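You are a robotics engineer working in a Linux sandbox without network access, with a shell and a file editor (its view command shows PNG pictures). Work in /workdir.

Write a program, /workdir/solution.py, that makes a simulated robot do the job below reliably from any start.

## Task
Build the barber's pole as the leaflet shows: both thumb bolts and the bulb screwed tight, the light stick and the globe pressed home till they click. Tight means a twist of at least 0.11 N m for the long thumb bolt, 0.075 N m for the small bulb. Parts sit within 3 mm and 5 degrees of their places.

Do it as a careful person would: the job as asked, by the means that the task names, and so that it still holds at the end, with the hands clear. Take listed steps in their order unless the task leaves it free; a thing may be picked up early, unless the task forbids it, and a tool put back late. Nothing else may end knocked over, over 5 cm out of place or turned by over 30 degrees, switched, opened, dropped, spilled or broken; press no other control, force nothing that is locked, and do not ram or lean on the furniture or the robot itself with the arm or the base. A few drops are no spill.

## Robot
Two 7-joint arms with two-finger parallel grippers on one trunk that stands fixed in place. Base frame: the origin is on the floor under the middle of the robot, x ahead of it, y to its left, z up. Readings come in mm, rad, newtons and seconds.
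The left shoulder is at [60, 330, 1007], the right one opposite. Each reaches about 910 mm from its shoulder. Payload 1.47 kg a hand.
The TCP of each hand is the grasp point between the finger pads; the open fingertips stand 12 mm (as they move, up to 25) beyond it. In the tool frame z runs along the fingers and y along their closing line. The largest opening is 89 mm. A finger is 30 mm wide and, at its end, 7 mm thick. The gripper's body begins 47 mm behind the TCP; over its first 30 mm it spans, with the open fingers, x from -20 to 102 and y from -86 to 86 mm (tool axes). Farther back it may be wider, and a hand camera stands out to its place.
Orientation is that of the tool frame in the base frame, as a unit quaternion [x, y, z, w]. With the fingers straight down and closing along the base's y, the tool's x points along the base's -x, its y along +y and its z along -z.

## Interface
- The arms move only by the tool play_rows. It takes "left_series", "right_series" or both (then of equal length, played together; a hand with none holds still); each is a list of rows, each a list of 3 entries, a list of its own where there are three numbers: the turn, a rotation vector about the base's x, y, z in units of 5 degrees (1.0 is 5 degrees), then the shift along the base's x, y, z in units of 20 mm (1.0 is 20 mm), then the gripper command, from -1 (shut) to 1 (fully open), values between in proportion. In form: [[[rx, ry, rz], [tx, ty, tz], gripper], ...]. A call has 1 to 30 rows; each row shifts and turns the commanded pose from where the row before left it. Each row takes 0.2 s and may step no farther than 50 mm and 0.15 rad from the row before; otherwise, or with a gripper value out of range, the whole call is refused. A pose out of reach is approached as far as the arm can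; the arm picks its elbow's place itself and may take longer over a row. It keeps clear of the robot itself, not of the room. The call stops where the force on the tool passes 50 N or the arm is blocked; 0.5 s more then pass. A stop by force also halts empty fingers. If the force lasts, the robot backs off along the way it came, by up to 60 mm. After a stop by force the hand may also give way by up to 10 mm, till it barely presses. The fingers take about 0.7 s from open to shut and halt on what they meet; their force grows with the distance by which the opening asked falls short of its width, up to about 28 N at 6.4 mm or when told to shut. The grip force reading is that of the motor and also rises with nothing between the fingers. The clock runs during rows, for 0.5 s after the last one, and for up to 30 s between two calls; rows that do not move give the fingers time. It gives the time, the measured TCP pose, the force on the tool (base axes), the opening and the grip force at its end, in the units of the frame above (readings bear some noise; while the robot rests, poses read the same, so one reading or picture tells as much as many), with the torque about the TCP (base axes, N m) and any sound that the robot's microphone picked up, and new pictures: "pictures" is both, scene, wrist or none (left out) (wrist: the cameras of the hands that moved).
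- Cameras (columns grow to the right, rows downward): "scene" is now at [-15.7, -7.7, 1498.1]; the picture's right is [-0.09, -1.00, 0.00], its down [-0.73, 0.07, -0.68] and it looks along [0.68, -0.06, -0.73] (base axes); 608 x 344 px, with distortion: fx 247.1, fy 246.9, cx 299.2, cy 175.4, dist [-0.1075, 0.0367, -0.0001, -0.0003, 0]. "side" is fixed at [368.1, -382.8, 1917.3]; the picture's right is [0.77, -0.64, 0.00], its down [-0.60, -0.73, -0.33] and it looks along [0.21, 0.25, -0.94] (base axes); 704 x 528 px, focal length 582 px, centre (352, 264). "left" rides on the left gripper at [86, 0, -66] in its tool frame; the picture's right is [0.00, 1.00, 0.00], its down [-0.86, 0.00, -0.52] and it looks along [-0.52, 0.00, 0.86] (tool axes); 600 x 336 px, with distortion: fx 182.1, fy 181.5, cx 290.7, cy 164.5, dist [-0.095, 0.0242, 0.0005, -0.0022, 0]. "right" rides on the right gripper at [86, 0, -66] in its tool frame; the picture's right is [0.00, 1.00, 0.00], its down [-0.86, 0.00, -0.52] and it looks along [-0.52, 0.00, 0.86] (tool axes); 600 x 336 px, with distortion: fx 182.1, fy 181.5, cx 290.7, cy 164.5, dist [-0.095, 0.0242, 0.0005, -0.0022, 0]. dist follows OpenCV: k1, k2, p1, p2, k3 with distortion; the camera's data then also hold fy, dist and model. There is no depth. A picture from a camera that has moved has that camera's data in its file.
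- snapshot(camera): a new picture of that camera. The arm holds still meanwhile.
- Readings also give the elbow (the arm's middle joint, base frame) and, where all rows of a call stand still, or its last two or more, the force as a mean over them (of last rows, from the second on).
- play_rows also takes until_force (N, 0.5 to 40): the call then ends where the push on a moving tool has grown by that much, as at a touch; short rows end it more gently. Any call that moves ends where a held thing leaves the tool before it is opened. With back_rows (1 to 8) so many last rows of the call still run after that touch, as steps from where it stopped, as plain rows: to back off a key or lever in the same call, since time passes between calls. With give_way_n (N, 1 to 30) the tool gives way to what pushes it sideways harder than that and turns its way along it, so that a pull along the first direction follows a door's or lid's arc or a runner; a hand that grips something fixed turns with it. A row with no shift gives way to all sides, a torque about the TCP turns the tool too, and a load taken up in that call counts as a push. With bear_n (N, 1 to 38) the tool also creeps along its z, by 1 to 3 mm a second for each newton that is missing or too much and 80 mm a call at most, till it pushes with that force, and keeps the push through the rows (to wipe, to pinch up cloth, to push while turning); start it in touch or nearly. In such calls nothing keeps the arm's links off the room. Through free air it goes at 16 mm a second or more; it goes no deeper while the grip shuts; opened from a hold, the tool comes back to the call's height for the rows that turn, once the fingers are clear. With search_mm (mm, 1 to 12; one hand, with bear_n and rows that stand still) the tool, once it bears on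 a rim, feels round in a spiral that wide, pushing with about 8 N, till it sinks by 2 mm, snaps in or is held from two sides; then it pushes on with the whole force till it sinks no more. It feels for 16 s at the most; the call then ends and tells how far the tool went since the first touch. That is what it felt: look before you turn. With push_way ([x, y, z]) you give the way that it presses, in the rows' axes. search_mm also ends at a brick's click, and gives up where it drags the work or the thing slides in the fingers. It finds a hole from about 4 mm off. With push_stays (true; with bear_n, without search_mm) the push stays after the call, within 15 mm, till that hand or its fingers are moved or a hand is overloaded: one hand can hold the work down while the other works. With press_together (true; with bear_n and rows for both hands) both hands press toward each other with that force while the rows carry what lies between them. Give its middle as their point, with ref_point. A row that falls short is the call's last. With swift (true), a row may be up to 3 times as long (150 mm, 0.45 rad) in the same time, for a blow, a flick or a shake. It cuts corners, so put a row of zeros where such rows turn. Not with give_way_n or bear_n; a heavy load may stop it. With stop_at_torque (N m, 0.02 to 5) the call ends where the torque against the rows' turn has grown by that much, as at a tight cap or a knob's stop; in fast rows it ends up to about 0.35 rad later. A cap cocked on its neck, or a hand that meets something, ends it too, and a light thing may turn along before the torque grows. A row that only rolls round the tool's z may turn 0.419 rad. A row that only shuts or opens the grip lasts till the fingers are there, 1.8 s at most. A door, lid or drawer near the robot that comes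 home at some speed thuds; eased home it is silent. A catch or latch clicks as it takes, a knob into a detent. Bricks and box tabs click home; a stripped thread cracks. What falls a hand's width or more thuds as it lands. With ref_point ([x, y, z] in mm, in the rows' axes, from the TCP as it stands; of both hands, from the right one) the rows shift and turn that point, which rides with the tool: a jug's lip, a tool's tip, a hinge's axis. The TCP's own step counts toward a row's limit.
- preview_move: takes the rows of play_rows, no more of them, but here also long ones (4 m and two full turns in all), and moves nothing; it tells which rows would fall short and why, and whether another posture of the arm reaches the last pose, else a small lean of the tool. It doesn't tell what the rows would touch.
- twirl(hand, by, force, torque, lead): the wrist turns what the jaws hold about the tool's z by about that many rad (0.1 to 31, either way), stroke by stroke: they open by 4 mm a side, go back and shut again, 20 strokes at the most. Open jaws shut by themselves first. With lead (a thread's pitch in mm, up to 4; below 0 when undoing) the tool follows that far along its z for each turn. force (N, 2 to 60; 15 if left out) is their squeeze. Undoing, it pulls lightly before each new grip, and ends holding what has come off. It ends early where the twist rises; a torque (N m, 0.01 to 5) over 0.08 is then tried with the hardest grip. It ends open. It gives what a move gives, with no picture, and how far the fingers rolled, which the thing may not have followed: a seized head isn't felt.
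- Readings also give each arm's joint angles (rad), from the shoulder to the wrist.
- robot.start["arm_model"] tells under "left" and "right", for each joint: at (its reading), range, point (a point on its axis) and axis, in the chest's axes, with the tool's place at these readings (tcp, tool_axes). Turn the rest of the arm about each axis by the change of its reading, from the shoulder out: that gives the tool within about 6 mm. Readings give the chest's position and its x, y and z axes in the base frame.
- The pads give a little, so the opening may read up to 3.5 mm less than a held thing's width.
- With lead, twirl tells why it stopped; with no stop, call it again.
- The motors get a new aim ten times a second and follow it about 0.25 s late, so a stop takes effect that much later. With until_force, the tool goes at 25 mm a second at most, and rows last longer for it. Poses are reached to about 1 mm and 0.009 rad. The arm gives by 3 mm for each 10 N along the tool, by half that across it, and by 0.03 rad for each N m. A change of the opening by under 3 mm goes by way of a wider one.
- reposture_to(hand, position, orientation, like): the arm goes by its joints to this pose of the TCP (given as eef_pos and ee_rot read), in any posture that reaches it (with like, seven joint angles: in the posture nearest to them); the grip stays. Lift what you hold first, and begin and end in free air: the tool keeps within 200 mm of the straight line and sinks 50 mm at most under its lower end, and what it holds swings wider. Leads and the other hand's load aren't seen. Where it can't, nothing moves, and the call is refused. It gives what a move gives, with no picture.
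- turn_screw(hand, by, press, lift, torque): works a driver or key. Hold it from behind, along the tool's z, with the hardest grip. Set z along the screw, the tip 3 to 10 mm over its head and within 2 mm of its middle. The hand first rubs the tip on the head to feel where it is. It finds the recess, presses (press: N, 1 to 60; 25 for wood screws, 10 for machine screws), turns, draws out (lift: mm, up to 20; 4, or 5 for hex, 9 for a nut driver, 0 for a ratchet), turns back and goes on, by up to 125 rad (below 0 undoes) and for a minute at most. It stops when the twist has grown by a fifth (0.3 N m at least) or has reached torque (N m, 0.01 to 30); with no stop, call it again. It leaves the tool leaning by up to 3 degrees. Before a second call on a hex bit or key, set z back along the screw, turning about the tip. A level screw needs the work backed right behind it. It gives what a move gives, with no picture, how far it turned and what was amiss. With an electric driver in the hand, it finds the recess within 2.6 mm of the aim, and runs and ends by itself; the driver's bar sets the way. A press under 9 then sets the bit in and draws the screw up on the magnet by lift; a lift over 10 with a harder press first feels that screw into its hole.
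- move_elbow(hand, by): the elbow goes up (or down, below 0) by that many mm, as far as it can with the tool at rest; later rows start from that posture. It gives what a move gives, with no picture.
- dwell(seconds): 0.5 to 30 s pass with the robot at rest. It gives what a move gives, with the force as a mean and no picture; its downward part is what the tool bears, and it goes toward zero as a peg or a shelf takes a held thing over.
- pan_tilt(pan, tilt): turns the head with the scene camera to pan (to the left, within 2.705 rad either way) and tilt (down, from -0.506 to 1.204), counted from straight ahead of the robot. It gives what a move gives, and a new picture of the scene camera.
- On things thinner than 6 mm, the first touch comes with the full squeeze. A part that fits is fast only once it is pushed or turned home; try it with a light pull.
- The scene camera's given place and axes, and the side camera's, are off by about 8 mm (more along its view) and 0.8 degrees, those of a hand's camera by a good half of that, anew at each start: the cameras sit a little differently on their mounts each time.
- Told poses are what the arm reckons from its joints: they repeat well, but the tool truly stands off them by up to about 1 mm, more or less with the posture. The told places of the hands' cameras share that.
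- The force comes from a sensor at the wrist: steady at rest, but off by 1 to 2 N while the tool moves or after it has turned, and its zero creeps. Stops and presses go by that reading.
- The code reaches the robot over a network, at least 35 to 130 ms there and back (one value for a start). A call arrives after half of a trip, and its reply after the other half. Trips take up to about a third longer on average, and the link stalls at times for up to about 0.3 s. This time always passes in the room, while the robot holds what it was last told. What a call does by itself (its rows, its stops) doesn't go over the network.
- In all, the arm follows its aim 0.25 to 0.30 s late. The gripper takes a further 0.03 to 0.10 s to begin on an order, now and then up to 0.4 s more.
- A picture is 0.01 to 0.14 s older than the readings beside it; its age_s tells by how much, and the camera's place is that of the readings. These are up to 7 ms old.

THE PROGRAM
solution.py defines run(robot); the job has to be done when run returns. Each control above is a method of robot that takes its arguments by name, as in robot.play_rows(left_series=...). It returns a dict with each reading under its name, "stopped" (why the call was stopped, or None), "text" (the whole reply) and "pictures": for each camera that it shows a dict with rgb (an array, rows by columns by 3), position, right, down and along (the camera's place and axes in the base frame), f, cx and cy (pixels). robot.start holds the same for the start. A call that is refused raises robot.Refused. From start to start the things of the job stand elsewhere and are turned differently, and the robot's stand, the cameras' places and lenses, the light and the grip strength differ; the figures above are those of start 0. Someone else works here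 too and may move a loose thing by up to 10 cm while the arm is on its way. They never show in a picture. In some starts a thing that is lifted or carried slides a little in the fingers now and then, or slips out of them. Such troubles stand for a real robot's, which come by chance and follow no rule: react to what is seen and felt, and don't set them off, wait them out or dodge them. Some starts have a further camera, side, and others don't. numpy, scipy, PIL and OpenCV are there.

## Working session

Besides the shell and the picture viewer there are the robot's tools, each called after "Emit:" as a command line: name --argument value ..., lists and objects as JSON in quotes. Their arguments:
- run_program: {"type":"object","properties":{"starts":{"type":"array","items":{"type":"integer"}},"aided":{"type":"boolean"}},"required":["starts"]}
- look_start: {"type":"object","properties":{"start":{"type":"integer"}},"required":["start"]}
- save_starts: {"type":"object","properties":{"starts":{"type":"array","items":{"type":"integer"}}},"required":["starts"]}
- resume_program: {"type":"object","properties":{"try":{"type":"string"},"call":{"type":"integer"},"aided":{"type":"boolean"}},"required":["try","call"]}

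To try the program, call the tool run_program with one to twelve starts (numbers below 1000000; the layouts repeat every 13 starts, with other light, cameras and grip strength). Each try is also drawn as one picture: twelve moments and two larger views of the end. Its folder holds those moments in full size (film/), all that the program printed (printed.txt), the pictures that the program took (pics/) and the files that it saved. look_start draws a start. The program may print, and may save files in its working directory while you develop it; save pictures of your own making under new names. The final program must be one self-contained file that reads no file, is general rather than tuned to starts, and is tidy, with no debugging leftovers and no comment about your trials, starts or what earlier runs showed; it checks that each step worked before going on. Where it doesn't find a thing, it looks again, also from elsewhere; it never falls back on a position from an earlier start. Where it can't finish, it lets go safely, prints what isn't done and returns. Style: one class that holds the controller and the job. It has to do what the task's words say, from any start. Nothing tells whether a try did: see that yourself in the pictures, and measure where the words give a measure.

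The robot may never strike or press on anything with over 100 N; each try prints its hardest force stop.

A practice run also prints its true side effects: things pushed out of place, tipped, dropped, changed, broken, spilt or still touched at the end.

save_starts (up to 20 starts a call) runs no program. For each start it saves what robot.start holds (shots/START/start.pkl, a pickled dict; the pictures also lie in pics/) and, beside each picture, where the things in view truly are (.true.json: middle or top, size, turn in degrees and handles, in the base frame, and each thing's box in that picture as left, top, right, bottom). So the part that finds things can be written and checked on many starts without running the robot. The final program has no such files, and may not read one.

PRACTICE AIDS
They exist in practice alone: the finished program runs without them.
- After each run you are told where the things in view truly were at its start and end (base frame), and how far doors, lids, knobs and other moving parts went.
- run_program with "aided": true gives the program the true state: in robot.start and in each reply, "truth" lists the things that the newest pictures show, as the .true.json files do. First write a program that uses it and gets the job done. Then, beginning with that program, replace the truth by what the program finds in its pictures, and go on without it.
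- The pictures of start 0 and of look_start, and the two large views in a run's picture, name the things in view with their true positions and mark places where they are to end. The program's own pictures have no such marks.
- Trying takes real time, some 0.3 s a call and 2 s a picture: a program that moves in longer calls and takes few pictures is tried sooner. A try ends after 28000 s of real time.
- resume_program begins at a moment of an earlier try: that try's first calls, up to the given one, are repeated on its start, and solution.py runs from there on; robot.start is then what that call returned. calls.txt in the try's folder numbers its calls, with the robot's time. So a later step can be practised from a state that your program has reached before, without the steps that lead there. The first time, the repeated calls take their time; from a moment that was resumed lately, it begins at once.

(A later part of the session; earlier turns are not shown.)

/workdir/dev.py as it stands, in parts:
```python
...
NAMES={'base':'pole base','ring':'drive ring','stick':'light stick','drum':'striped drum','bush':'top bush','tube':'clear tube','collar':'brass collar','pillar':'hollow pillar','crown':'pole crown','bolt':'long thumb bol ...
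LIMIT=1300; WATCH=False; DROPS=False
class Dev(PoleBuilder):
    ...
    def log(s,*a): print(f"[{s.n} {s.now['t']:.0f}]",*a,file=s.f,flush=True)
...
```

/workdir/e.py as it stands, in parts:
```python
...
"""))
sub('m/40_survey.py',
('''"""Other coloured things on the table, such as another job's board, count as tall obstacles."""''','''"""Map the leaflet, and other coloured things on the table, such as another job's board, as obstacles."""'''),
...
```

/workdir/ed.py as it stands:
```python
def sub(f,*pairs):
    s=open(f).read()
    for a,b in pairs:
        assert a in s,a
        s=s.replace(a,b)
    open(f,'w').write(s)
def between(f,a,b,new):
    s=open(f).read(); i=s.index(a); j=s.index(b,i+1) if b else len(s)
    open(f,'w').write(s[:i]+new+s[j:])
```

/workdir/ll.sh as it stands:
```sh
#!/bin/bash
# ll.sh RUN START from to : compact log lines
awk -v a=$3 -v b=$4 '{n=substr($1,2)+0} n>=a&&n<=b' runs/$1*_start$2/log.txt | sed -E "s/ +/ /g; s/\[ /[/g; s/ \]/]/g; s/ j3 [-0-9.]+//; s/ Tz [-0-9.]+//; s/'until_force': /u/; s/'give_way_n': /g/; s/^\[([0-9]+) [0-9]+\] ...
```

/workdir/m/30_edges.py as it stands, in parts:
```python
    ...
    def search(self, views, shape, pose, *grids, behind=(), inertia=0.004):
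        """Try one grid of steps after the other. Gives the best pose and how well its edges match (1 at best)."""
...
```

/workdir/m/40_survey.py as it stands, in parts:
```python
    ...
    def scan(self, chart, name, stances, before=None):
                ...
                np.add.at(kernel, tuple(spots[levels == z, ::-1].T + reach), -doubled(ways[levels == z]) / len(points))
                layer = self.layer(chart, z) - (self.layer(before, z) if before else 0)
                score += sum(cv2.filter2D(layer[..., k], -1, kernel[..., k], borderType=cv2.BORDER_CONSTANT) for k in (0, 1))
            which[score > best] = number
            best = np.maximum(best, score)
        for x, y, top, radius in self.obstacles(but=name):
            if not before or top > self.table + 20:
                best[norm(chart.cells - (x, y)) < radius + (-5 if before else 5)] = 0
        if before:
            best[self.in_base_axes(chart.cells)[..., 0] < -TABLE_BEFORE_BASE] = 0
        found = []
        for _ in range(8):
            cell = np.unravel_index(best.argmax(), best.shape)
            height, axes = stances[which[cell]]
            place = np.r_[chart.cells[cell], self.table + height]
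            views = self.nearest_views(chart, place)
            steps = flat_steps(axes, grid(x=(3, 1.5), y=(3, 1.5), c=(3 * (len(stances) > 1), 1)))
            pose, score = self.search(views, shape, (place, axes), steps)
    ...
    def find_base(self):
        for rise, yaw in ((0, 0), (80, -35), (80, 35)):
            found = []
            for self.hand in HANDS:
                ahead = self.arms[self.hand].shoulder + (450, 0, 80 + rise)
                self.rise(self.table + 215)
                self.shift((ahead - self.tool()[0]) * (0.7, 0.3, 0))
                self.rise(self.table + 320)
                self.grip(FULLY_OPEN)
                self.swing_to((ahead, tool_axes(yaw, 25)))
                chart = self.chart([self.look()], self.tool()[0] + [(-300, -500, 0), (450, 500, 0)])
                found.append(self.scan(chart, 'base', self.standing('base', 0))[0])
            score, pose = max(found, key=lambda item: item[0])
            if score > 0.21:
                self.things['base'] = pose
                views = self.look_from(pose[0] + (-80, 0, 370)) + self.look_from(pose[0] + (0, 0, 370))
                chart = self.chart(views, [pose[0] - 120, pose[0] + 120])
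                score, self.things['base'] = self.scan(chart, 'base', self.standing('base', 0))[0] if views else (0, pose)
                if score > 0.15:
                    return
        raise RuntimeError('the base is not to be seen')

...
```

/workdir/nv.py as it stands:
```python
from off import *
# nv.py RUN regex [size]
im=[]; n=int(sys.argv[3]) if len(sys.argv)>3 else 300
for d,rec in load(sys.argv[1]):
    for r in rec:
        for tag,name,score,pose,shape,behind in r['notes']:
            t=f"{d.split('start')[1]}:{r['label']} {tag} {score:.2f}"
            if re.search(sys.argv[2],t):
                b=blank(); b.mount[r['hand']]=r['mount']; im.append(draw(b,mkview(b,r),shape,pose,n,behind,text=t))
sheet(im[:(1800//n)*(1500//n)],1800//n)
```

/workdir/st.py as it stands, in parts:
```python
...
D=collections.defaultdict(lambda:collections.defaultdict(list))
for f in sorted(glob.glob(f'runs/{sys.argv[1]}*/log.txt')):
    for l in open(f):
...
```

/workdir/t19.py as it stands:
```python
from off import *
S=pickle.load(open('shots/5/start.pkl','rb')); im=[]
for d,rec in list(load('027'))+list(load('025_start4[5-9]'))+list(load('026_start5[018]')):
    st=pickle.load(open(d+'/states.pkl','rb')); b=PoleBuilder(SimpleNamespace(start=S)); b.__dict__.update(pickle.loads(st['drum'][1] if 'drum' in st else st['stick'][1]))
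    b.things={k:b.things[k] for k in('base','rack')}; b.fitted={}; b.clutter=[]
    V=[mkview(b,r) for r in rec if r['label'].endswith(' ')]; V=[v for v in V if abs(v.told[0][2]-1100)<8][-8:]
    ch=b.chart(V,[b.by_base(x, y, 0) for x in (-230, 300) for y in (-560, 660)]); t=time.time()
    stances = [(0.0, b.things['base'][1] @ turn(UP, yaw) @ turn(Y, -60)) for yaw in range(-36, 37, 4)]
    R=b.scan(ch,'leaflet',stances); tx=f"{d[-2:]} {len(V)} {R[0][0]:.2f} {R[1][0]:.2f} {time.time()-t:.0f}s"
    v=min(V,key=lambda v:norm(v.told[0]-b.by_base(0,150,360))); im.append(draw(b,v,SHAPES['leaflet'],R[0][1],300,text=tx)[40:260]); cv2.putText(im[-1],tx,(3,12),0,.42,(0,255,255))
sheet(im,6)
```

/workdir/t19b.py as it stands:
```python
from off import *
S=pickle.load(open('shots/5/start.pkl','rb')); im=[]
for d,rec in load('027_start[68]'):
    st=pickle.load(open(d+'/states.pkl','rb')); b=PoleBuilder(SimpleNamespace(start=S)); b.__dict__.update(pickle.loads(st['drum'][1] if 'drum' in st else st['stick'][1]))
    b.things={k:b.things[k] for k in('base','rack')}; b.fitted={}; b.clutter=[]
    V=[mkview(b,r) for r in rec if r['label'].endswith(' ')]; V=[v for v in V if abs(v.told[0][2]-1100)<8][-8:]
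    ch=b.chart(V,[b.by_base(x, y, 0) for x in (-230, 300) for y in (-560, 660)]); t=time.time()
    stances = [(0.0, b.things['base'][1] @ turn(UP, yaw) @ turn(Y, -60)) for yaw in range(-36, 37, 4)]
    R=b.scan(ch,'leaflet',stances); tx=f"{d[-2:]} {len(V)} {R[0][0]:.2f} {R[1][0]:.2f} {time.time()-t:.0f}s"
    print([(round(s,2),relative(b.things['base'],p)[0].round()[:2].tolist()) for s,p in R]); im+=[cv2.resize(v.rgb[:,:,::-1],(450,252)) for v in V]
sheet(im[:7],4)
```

View /workdir/v/a.png

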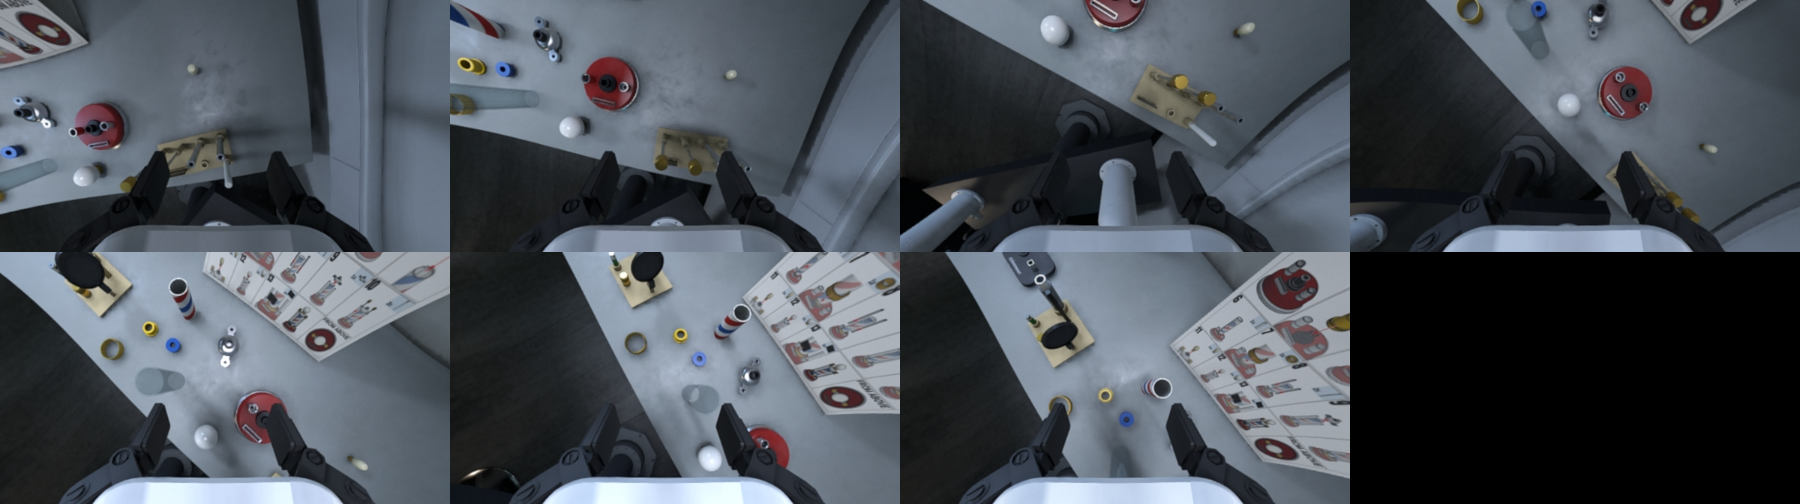

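```bash
cd /workdir && python - <<'E'
from ed import *
sub('m/40_survey.py',("""        if before:
            best[self.in_base""","""        if name != 'base':
            best[self.in_base"""),("range(-36, 37, 4)","range(-36, 37, 2)"))
E
sed -i 's/37, 4/37, 2/' t19.py t19b.py; sed -i "s/load('027_start\[68\]')/list(load('027_start[68]'))+list(load('027_start5[39]'))+list(load('025_start56'))/; s/round(s,2)/float(round(s,2))/; s/for s,p in R\]/for s,p in R[:3]]/" t19b.py; python t19b.py 2>/dev/null; cat m/*.py dev.py | sed 's/DROPS=False/DROPS=1.0/; s/LIMIT=1300/LIMIT=3000/' > solution.py
```

```text
[(0.85, [203.0, 190.0]), (0.29, [208.0, 167.0]), (0.21, [191.0, 331.0])]
[(0.85, [203.0, 188.0]), (0.26, [206.0, 165.0]), (0.15, [-70.0, 152.0])]
[(0.8, [168.0, 60.0]), (0.42, [147.0, 50.0]), (0.28, [162.0, 82.0])]
[(0.73, [218.0, 36.0]), (0.27, [218.0, 11.0]), (0.25, [211.0, 57.0])]
[(0.83, [200.0, 189.0]), (0.27, [203.0, 165.0]), (0.16, [182.0, 322.0])]
```

Emit:
run_program --starts '[60,61,62,63,66]' --aided true

```text
start 60: the program ran to its end; ended at 535 s after 339 calls; force stops 0; side effects: bp drum is still touched; picture: runs/028_start60/film.png
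truly, at the start (base frame, mm): drive ring middle [579.0, -52.0, 750.0], turned 124.0 degrees; striped drum middle [671.0, 75.0, 799.0], turned -165.0 degrees; top bush middle [632.0, 313.0, 748.0], turned 13.0 degrees; clear tube middle [789.0, 328.0, 815.0], turned 11.0 degrees; brass collar middle [621.0, 223.0, 749.0], turned -20.0 degrees; hollow pillar middle [691.0, -316.0, 820.0], turned -90.0 degrees; hollow pillar middle [690.0, -368.0, 820.0], turned -90.0 degrees; pole crown middle [576.0, 84.0, 759.0], turned -85.0 degrees; name plate middle [625.0, -232.0, 766.0], turned -90.0 degrees; light stick middle [626.0, -368.0, 813.0], turned -90.0 degrees; long thumb bolt middle [691.0, -212.0, 835.0], turned -90.0 degrees; long thumb bolt middle [691.0, -264.0, 835.0], turned -90.0 degrees; small bulb middle [807.0, -365.0, 761.0], turned -154.0 degrees; white globe middle [548.0, -191.0, 772.0], turned 63.0 degrees; pole base middle [700.0, -90.0, 769.0], turned -90.0 degrees; pole parts stand middle [658.0, -290.0, 774.0], turned -90.0 degrees
truly, at the end (base frame, mm): drive ring middle [700.0, -90.0, 793.0], turned 117.0 degrees; striped drum middle [646.0, -110.0, 993.0], turned 172.0 degrees; top bush middle [632.0, 313.0, 748.0], turned 13.0 degrees; clear tube middle [789.0, 328.0, 815.0], turned 11.0 degrees; brass collar middle [621.0, 223.0, 749.0], turned -20.0 degrees; hollow pillar middle [691.0, -316.0, 820.0], turned -90.0 degrees; hollow pillar middle [690.0, -368.0, 820.0], turned -90.0 degrees; pole crown middle [576.0, 84.0, 759.0], turned -85.0 degrees; name plate middle [625.0, -232.0, 766.0], turned -90.0 degrees; light stick middle [672.0, -287.0, 756.0], turned 169.0 degrees; long thumb bolt middle [691.0, -212.0, 835.0], turned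 -90.0 degrees; long thumb bolt middle [691.0, -264.0, 835.0], turned -90.0 degrees; small bulb middle [807.0, -365.0, 761.0], turned -154.0 degrees; white globe middle [548.0, -191.0, 772.0], turned 63.0 degrees; pole base middle [700.0, -90.0, 769.0], turned -90.0 degrees; pop screen middle [660.0, 446.0, 824.0], turned -90.0 degrees
d ring
d stick
d drum
FAILED drum ValueError('not enough values to unpack (expected 2, got 0)')

start 61: the program ran to its end; ended at 2961 s after 2007 calls; force stops 0; side effects: bp bush on the floor; bp globe is still touched; picture: runs/028_start61/film.png
truly, at the start (base frame, mm): drive ring middle [593.0, 316.0, 750.0], turned -179.0 degrees; striped drum middle [567.0, 177.0, 799.0], turned 166.0 degrees; top bush middle [578.0, 90.0, 748.0], turned 152.0 degrees; clear tube middle [540.0, 248.0, 815.0], turned -116.0 degrees; brass collar middle [694.0, 442.0, 749.0], turned 21.0 degrees; hollow pillar middle [737.0, -226.0, 820.0], turned -86.0 degrees; hollow pillar middle [741.0, -278.0, 820.0], turned -86.0 degrees; pole crown middle [717.0, 204.0, 759.0], turned -67.0 degrees; name plate middle [665.0, -147.0, 766.0], turned -86.0 degrees; light stick middle [677.0, -283.0, 813.0], turned -86.0 degrees; long thumb bolt middle [730.0, -123.0, 835.0], turned -86.0 degrees; long thumb bolt middle [734.0, -174.0, 835.0], turned -86.0 degrees; small bulb middle [876.0, -269.0, 761.0], turned 171.0 degrees; white globe middle [723.0, -442.0, 772.0], turned -6.0 degrees; green battery middle [608.0, 668.0, 774.0], turned -90.0 degrees; pop screen middle [660.0, 546.0, 824.0], turned -90.0 degrees
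truly, at the end (base frame, mm): drive ring middle [700.0, 10.0, 793.0], turned -119.0 degrees; striped drum middle [701.0, 11.0, 847.0], turned -105.0 degrees; top bush middle [44.0, 262.0, 8.0], turned 24.0 degrees; clear tube middle [530.0, 71.0, 815.0], turned 11.0 degrees; brass collar middle [613.0, 150.0, 749.0], turned -14.0 degrees; hollow pillar middle [6.0, 160.0, 53.0], turned -90.0 degrees; hollow pillar middle [533.0, 228.0, 747.0], turned -160.0 degrees; pole crown middle [660.0, 166.0, 767.0], turned -70.0 degrees; name plate middle [665.0, -147.0, 766.0], turned -86.0 degrees; light stick middle [700.0, 10.0, 847.0], turned -164.0 degrees; long thumb bolt middle [568.0, -28.0, 747.0], turned -115.0 degrees; long thumb bolt middle [599.0, 30.0, 747.0], turned -150.0 degrees; small bulb middle [770.0, -126.0, 751.0], turned 172.0 degrees; white globe middle [643.0, -25.0, 1048.0], turned -33.0 degrees; pole base middle [700.0, 10.0, 769.0], turned -90.0 degrees; pole parts stand middle [703.0, -203.0, 774.0], turned -86.0 degrees
d ring
d stick
d drum
d bush
d tube
d collar
the way is not free
the way is not free
d pillar 1
d pillar 2
d crown
d bolt 1
the way is not free
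the way is not free
d bolt 2
the way is not free
the way is not free
d bulb
d globe
FAILED globe ValueError('not enough values to unpack (expected 2, got 0)')

start 62: the program ran to its end; ended at 624 s after 404 calls; force stops 0; side effects: bp drum is still touched; picture: runs/028_start62/film.png
truly, at the start (base frame, mm): drive ring middle [586.0, 307.0, 750.0], turned 97.0 degrees; striped drum middle [719.0, 345.0, 799.0], turned -14.0 degrees; top bush middle [817.0, -1.0, 748.0], turned 34.0 degrees; clear tube middle [590.0, 396.0, 815.0], turned 109.0 degrees; brass collar middle [588.0, 189.0, 749.0], turned 75.0 degrees; hollow pillar middle [749.0, -257.0, 820.0], turned -119.0 degrees; hollow pillar middle [724.0, -302.0, 820.0], turned -119.0 degrees; pole crown middle [726.0, 153.0, 759.0], turned 164.0 degrees; name plate middle [731.0, -152.0, 766.0], turned -119.0 degrees; light stick middle [667.0, -272.0, 813.0], turned -119.0 degrees; long thumb bolt middle [799.0, -166.0, 835.0], turned -119.0 degrees; long thumb bolt middle [774.0, -211.0, 835.0], turned -119.0 degrees; small bulb middle [607.0, -436.0, 761.0], turned 21.0 degrees; white globe middle [589.0, -332.0, 772.0], turned -179.0 degrees; pomade tin middle [132.0, -500.0, 1119.0], turned 180.0 degrees; pomade tin lid middle [132.0, -500.0, 1127.0], turned 180.0 degrees
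truly, at the end (base frame, mm): drive ring middle [607.0, 203.0, 768.0], turned 78.0 degrees; striped drum middle [650.0, 39.0, 993.0], turned -108.0 degrees; top bush middle [817.0, -1.0, 748.0], turned 34.0 degrees; clear tube middle [590.0, 396.0, 815.0], turned 109.0 degrees; brass collar middle [588.0, 189.0, 749.0], turned 75.0 degrees; hollow pillar middle [748.0, -257.0, 820.0], turned -119.0 degrees; hollow pillar middle [723.0, -302.0, 820.0], turned -119.0 degrees; pole crown middle [726.0, 153.0, 759.0], turned 165.0 degrees; name plate middle [731.0, -151.0, 766.0], turned -119.0 degrees; light stick middle [560.0, -130.0, 804.0], turned -129.0 degrees; long thumb bolt middle [799.0, -166.0, 835.0], turned -119.0 degrees; long thumb bolt middle [774.0, -211.0, 835.0], turned -119.0 degrees; small bulb middle [607.0, -436.0, 761.0], turned 21.0 degrees; white globe middle [589.0, -332.0, 772.0], turned -179.0 degrees; pole base middle [700.0, 10.0, 769.0], turned -90.0 degrees; pole parts stand middle [732.0, -218.0, 774.0], turned -119.0 degrees
d ring
d stick
d drum
FAILED drum ValueError('not enough values to unpack (expected 2, got 0)')

start 63: the program ran to its end; ended at 749 s after 492 calls; force stops 0; side effects: bp drum is still touched; picture: runs/028_start63/film.png
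truly, at the start (base frame, mm): drive ring middle [707.0, 243.0, 750.0], turned -150.0 degrees; striped drum middle [786.0, 238.0, 799.0], turned 126.0 degrees; top bush middle [625.0, 321.0, 748.0], turned -47.0 degrees; clear tube middle [678.0, 455.0, 815.0], turned -68.0 degrees; brass collar middle [540.0, 334.0, 749.0], turned 120.0 degrees; hollow pillar middle [607.0, -293.0, 820.0], turned -111.0 degrees; hollow pillar middle [589.0, -342.0, 820.0], turned -111.0 degrees; pole crown middle [591.0, 161.0, 759.0], turned 119.0 degrees; name plate middle [575.0, -191.0, 766.0], turned -111.0 degrees; light stick middle [529.0, -319.0, 813.0], turned -111.0 degrees; long thumb bolt middle [644.0, -196.0, 835.0], turned -111.0 degrees; long thumb bolt middle [626.0, -245.0, 835.0], turned -111.0 degrees; small bulb middle [853.0, -228.0, 761.0], turned -49.0 degrees; white globe middle [549.0, -60.0, 772.0], turned -154.0 degrees; pole parts stand middle [586.0, -257.0, 774.0], turned -111.0 degrees; pole base middle [700.0, 10.0, 769.0], turned -90.0 degrees
truly, at the end (base frame, mm): drive ring middle [585.0, 47.0, 750.0], turned -102.0 degrees; striped drum middle [649.0, 37.0, 991.0], turned -30.0 degrees; top bush middle [625.0, 321.0, 748.0], turned -47.0 degrees; clear tube middle [678.0, 455.0, 815.0], turned -68.0 degrees; brass collar middle [540.0, 334.0, 749.0], turned 120.0 degrees; hollow pillar middle [610.0, -296.0, 820.0], turned -109.0 degrees; hollow pillar middle [593.0, -345.0, 820.0], turned -109.0 degrees; pole crown middle [591.0, 161.0, 759.0], turned 119.0 degrees; name plate middle [575.0, -195.0, 766.0], turned -109.0 degrees; light stick middle [594.0, -202.0, 756.0], turned -31.0 degrees; long thumb bolt middle [645.0, -199.0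, 836.0], turned -106.0 degrees; long thumb bolt middle [627.0, -247.0, 835.0], turned -109.0 degrees; small bulb middle [853.0, -228.0, 761.0], turned -49.0 degrees; white globe middle [549.0, -60.0, 772.0], turned -154.0 degrees; pole base middle [700.0, 10.0, 769.0], turned -90.0 degrees; pole parts stand middle [588.0, -261.0, 774.0], turned -109.0 degrees
d ring
the fingers did not close on the ring
the fingers did not close on the ring
d stick
the stick is not between the fingers
the stick slipped from the fingers
d drum
FAILED drum ValueError('not enough values to unpack (expected 2, got 0)')

start 66: the program ran to its end; ended at 2578 s after 1704 calls; force stops 0; side effects: bp rack tipped; bp rack is still touched; picture: runs/028_start66/film.png
truly, at the start (base frame, mm): drive ring middle [660.0, 352.0, 750.0], turned 75.0 degrees; striped drum middle [915.0, 311.0, 799.0], turned -173.0 degrees; top bush middle [579.0, 66.0, 748.0], turned 120.0 degrees; clear tube middle [740.0, 280.0, 815.0], turned 66.0 degrees; brass collar middle [557.0, 202.0, 749.0], turned 122.0 degrees; hollow pillar middle [721.0, -392.0, 820.0], turned -106.0 degrees; hollow pillar middle [706.0, -442.0, 820.0], turned -106.0 degrees; pole crown middle [693.0, 168.0, 759.0], turned 161.0 degrees; name plate middle [681.0, -293.0, 766.0], turned -106.0 degrees; light stick middle [645.0, -424.0, 813.0], turned -106.0 degrees; long thumb bolt middle [750.0, -292.0, 835.0], turned -106.0 degrees; long thumb bolt middle [735.0, -342.0, 835.0], turned -106.0 degrees; small bulb middle [620.0, -183.0, 761.0], turned -99.0 degrees; white globe middle [750.0, -178.0, 772.0], turned -9.0 degrees
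truly, at the end (base frame, mm): drive ring middle [701.0, -40.0, 793.0], turned 60.0 degrees; striped drum middle [701.0, -40.0, 847.0], turned 170.0 degrees; top bush middle [701.0, -40.0, 908.0], turned 119.0 degrees; clear tube middle [700.0, -40.0, 851.0], turned 40.0 degrees; brass collar middle [700.0, -40.0, 785.0], turned 103.0 degrees; hollow pillar middle [758.0, -215.0, 747.0], turned 134.0 degrees; hollow pillar middle [700.0, 5.0, 855.0], turned 40.0 degrees; pole crown middle [664.0, 122.0, 759.0], turned 164.0 degrees; name plate middle [529.0, -366.0, 742.0], turned -62.0 degrees; light stick middle [700.0, -40.0, 847.0], turned 143.0 degrees; long thumb bolt middle [831.0, 15.0, 747.0], turned -154.0 degrees; long thumb bolt middle [555.0, 100.0, 747.0], turned 164.0 degrees; small bulb middle [591.0, -61.0, 751.0], turned 137.0 degrees; white globe middle [750.0, -176.0, 772.0], turned -8.0 degrees; pole parts stand middle [635.0, -85.0, 1089.0], turned 151.0 degrees; pop screen middle [660.0, 496.0, 824.0], turned -90.0 degrees
d ring
d stick
d drum
d bush
d tube
d collar
d pillar 1
the pillar 1 does not go into its place
d pillar 2
the crown is not where it was
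d bolt 1
d bolt 2
FAILED bolt 2 ValueError('not enough values to unpack (expected 2, got 0)')
```

```bash
cd /workdir; cat > dr.py <<'E'
import glob,re,sys
# dr.py RUN : one line per drop
for f in sorted(glob.glob(f'runs/{sys.argv[1]}*/log.txt')):
    o='';on=False
    for l in open(f):
        n=l.split()[0][1:]; l=re.sub(r' +',' ',l.split(']',1)[-1].strip()).replace('[ ','[').replace('.0,',',').replace('.0]',']')
        if l.startswith('DROP'): o=f"{f.split('start')[1][:-8]}:{n} {l[5:]}"; on=True; tr=''
        elif not on: continue
        elif l.startswith('examine'): sc=re.search(r' (-?\d\.\d\d) ',l)[1]; t=re.search(r'[TC]\[.*',l); t=t[0] if t else ''; o+=f' |{n} {sc}'+(' '+t if t!=tr and (t[:1]=='C' or float(sc)>.3) else ''); tr=t
        elif l.startswith('mid'): o+=' '+re.sub(r'\.\d?','',l[4:]) if float(sc)>.25 and 'tilt 0.' not in l else ''
        elif l.startswith('PLAN'): o+=' PLAN'+re.search(r'lean( \d+)',l)[1]+('' if 'None' in l else ' via')
        elif l.startswith('sight'): o+=' s'+re.search(r' (-?\d\.\d\d) ',l)[1]
        elif l.startswith('hold') and ' 0.00 ' not in l: t=re.search(r'[TC]\[.*',l); o+=' hold '+(t[0] if t else '')
        elif l.startswith('RESULT'): print(o,'=>',l[7:70].replace('RuntimeError','').replace('StopIteration()','(taken)')); on=False
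    if on: print(o)
E
python dr.py 028
```

```text
60:116 ring 5 |133 0.46 T[2.1 -3.3 0. ] y217 t0 PLAN 30 s0.73 s0.64 hold T[-1.9 0.3 0.7] y207 t0 => ok ring 2
60:171 stick 6 |188 0.13 C[672, -287, 756] y169 t90 |232 0.46 [675 -286 747] az 77 tilt 90 => stick ('there is no way to take the stick') 1
60:271 drum 13 |288 0.03 |325 0.70 T[-2.2 0.3 -0.4] y-84 t0 PLAN 30 s0.70 s0.61 hold T[-1.7 0. -0.2] y262 t0
61:115 ring 5 |132 0.78 T[0.3 0.1 -0. ] y-89 t0 PLAN 25 s0.72 s0.64 hold T[-0.7 1.2 -0.7] y-29 t0 => ok ring 2
61:172 stick 22 |189 0.05 C[584, -61, 747] y-150 t90 |229 0.56 [584 -59 747] az 119 tilt 90 PLAN 85 s0.52 s0.52 hold T[0.3 -0.5 -0.4] y-74 t0 => ok stick 2
61:277 drum 10 |294 0.05 C[656, 147, 769] y138 t80 |329 0.61 [656 145 769 ] az 38 tilt 78 PLAN 55 s0.50 s0.22 hold C[649, -20, 994] y-104 t179 => ok drum 2
61:374 bush 18 |391 0.02 C[44, 262, 8] y24 t180 |432 0.22 |466 0.20 |470 0.51 [965 364 757] az 170 tilt 106 => bush ('there is no way to take the bush') 1
61:508 tube 19 |525 0.01 C[587, -10, 765] y166 t90 |566 0.40 [588 -9 765] az 76 tilt 90 PLAN 45 s0.37 s0.20 hold T[-0.9 -1.2 -0.7] y96 t0 => tube (taken) 2
61:626 collar 29 |643 -0.05 |685 0.71 T[0.2 0.1 -0.8] y76 t0 PLAN 65 |707 0.72 T[0.2 -0.1 -0.8] y76 t0 PLAN 65 |729 0.71 T[0.4 -0.1 -0.8] y76 t0 PLAN 65 => collar ('too many') 4
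61:766 pillar 1 9 |783 0.04 |825 0.24 |841 0.09 |857 0.05 |873 0.07 |907 0.38 T[-1.8 -0.3 8.2] y7 t0 |923 0.13 |933 0.06 |935 0.02 PLAN 30 s0.62 s0.50 hold T[3.1 0. 7.9] y-3 t0 => pillar 1 (taken) 2
61:994 pillar 2 17 |1011 0.06 |1053 0.52 T[-0.8 -0.9 -0.8] y-3 t0 PLAN 30 s0.72 s0.65 hold T[-0.2 -1.2 -1.2] y-4 t0 => pillar 2 (taken) 2
61:1109 crown 10 |1126 0.01 C[660, 166, 767] y-70 t32 |1168 0.16 |1202 0.20 |1252 0.17 => crown ('the crown is not to be seen') 1
61:1289 bolt 1 24 |1305 0.09 |1346 0.36 C[599, 30, 747] y-150 t87 [592 25 747] az 113 tilt 87 |1362 0.26 [601 5 747] az 120 tilt 87 |1378 0.30 C[599, 30, 747] y-150 t87 [585 45 747] az 115 tilt 87 |1394 0.28 [596 26 747] az -61 tilt 87 PLAN 80 |1416 0.36 [592 25 747] az 113 tilt 87 |1458 0.36 [592 26 747] az 113 tilt 87 |1474 0.28 [584 44 747] az 113 tilt 87 |1490 0.28 [597 28 747] az -59 tilt 87 |1506 0.28 [600 6 747] az 119 tilt 87 PLAN 80 |1528 0.36 C[599, 30, 747] y-150 t87 [592 25 747] az 114 tilt 87 |1570 0.35 [591 24 747] az 112 tilt 87 |1586 0.27 [601 4 747] az 119 tilt 87 |1602 0.32 C[599, 30, 747] y-150 t87 [586 44 747] az 119 tilt 87 |1618 0.35 [596 28 742] az -60 tilt 96 PLAN 80 => bolt 1 ('too many') 4
61:1655 bolt 2 22 |1671 0.08 C[568, -28, 747] y-115 t87 |1713 0.39 [568 -25 747] az 160 tilt 87 PLAN 70 |1736 0.41 [568 -25 747] az 160 tilt 87 PLAN 70 |1758 0.40 [568 -25 747] az 160 tilt 87 PLAN 70 => bolt 2 ('too many') 4
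61:1797 bulb 17 |1814 0.03 C[770, -126, 751] y172 t90 |1852 0.33 [770 -123 754 ] az 82 tilt 75 |1868 0.22 |1884 0.27 [775 -111 751] az -136 tilt 90 |1896 0.19 => bulb ('there is no way to take the bulb') 1
61:1933 globe 22 |1950 0.04 C[627, -187, 772] y-5 t144 |1992 0.47 [624 -188 765] az 72 tilt 59 PLAN 55 s0.64 s0.48 hold C[643, -25, 1047] y-33 t111
62:114 ring 14 |131 0.02 |169 0.18 |181 0.26 [609 197 733] az -66 tilt 137 => ring ('there is no way to take the ring') 1
62:218 stick 12 |235 0.09 |277 0.63 T[-0.8 -0.8 0.7] y-45 t0 PLAN 30 s0.67 s0.55 hold T[-1. -0.3 0.8] y-33 t1 => stick (taken) 2
62:334 drum 9 |347 0.04 C[695, 212, 767] y-11 t81 |389 0.62 [694 211 766] az 81 tilt 98 PLAN 90 s0.57 s0.64 hold C[650, 39, 993] y-108 t180
63:115 ring 24 |132 0.00 C[587, 51, 750] y-103 t180 |174 0.44 PLAN 30 s0.35 s0.28 |202 0.43  PLAN 30 s0.36 s0.26 |230 0.44 C[585, 47, 750] y-102 t180 PLAN 30 => ring ('too many') 4
63:267 stick 12 |284 0.08 C[615, -206, 756] y-44 t90 |326 0.46 [612 -207 757] az -133 tilt 88 PLAN 50 s0.41 s0.28 |352 0.46 C[614, -206, 756] y-44 t90 [612 -207 757] az -133 tilt 88 PLAN 50 s0.41 s0.19 |381 0.43 C[594, -202, 756] y-31 t90 [603 -199 730 ] az -129 tilt 56 => stick ('there is no way to take the stick') 3
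63:418 drum 22 |435 0.01 C[658, 150, 759] y14 t90 |477 0.56 [658 150 759 ] az 104 tilt 90 PLAN 85 s0.49 s0.38 hold C[649, 37, 991] y-30 t180
66:112 ring 10 |129 0.02 |171 0.78 T[0.1 -0.2 -0.1] y161 t0 PLAN 30 s0.75 s0.58 hold T[0. -0.4 -0.6] y151 t0 => ok ring 2
66:211 stick 21 |228 0.04 C[491, -273, 747] y-143 t90 |272 0.55 [492 -273 747] az 127 tilt 90 PLAN 85 s0.51 s0.54 hold T[-0.7 -0.1 0.1] y233 t0 => ok stick 2
66:312 drum 8 |318 0.53 T[-0.1 2. -0. ] y-79 t0 PLAN 50 s0.80 s0.83 hold T[-0.1 -0.4 0.1] y260 t0 => ok drum 2
66:357 bush 6 |374 -0.07 |416 0.77 T[0.1 -0.6 -0.1] y211 t0 PLAN 30 s0.77 s0.71 hold T[0. -0.8 -0.1] y209 t0 => ok bush 2
66:453 tube 15 |466 0.02 |508 0.50 T[0.6 -1. -0.1] y143 t0 PLAN 30 s0.36 s0.32 hold T[-1.2 -0.3 -0.3] y130 t0 => ok tube 2
66:546 collar 20 |563 -0.01 |609 0.63 T[0.8 0. -0.1] y191 t0 PLAN 60 s0.86 s0.82 hold T[-0.2 -0.2 -0. ] y194 t0 => ok collar 2
66:648 pillar 1 23 |665 0.05 |711 0.44 C[551, -354, 747] y-106 t90 [552 -354 747] az 164 tilt 90 PLAN 85 s0.44 s0.51 hold T[0. 0.5 -1.2] y176 t0 hold T[-2.8 0.3 0.9] y175 t0 hold T[-2. 0.9 0.3] y173 t1 |994 0.59 T[-1.6 0.6 1.2] y149 t0 PLAN 30 s0.75 s0.64 hold T[-1. 0.9 0.8] y131 t0 => ok pillar 1 3
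66:1069 pillar 2 11 |1086 0.08 |1132 0.18 |1149 0.17 |1170 0.21 |1219 0.17 |1235 0.05 |1252 0.13 |1262 0.10 => pillar 2 ('the pillar 2 is not to be seen') 1
66:1440 bolt 1 24 |1457 0.09 |1505 0.42 C[554, -200, 747] y-139 t87 [556 -199 746] az 118 tilt 87 PLAN 80 s0.60 s0.49 hold T[-1. -0.2 0.9] y-72 t0 => bolt 1 (taken) 2
66:1574 bolt 2 8 |1590 0.08 C[831, 15, 747] y-154 t87 |1635 0.33 [825 14 746] az -79 tilt 87 |1652 0.33 [715 -278 762] az 56 tilt 87 |1668 0.34 [706 -300 746] az -124 tilt 87 |1685 0.30 [822 16 739] az 93 tilt 99 PLAN 85 s0.36 s0.31 hold C[831, 15, 747] y-154 t87
```

```bash
cd /workdir && bash ll.sh 028 61 686 692 170; bash ll.sh 028 61 1714 1720 170; python nv.py 028 'examine 0.(2[6-9]|[3-9])' 225
```

```text
686 l [550 170.6 1003.4] F [-0.3 -0.1 0.1] gap 88.6 0.0 
687  l repo [611.6 150.2 1002.9] F [-0.2 -0.4 -0.7] gap 88.6 0.1 
688 l [611.8 150.5 1002.8] F [-0.5 -0.4 -0.3] gap 74.5 0.1 
689 l {u10} [612 151.3 872.7] F [-0.4 0.7 2.6] gap 74.9 0.4 STOP
690 l [610.4 150.6 892.1] F [-0.2 -0.2 0.3] gap 74.5 0.0 
691 l [610.9 150.5 1002.9] F [-0.5 0.3 -0.2] gap 74.5 0.0 
692  l repo [583.1 281.6 1003.3] F [0.4 0 -0.2] gap 74.5 0.1 
1714 r [509.1 -64.9 1002.2] F [0.1 0 0.2] gap 88.9 0.1 
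1715  r repo [509.9 -329.5 1086.8] F [0 0.2 0] gap 88.9 0.1 
1716  l repo [494.1 1.9 1002.2] F [0.6 1.1 0.6] gap 88.9 0.0 
1717 l [494.1 2.1 1002.4] F [0.8 1 0.6] gap 33.5 0.1 
1718 l {u10} [493.7 0.8 849.5] F [-0.5 -0.4 0.6] gap 33.5 0.0 STOP
1719 l [492.9 2.5 869.8] F [-0.2 0.1 0] gap 33.5 0.2 
1720 l [493.2 2 1002.3] F [0 -0.1 -0.5] gap 33.5 0.1 
```

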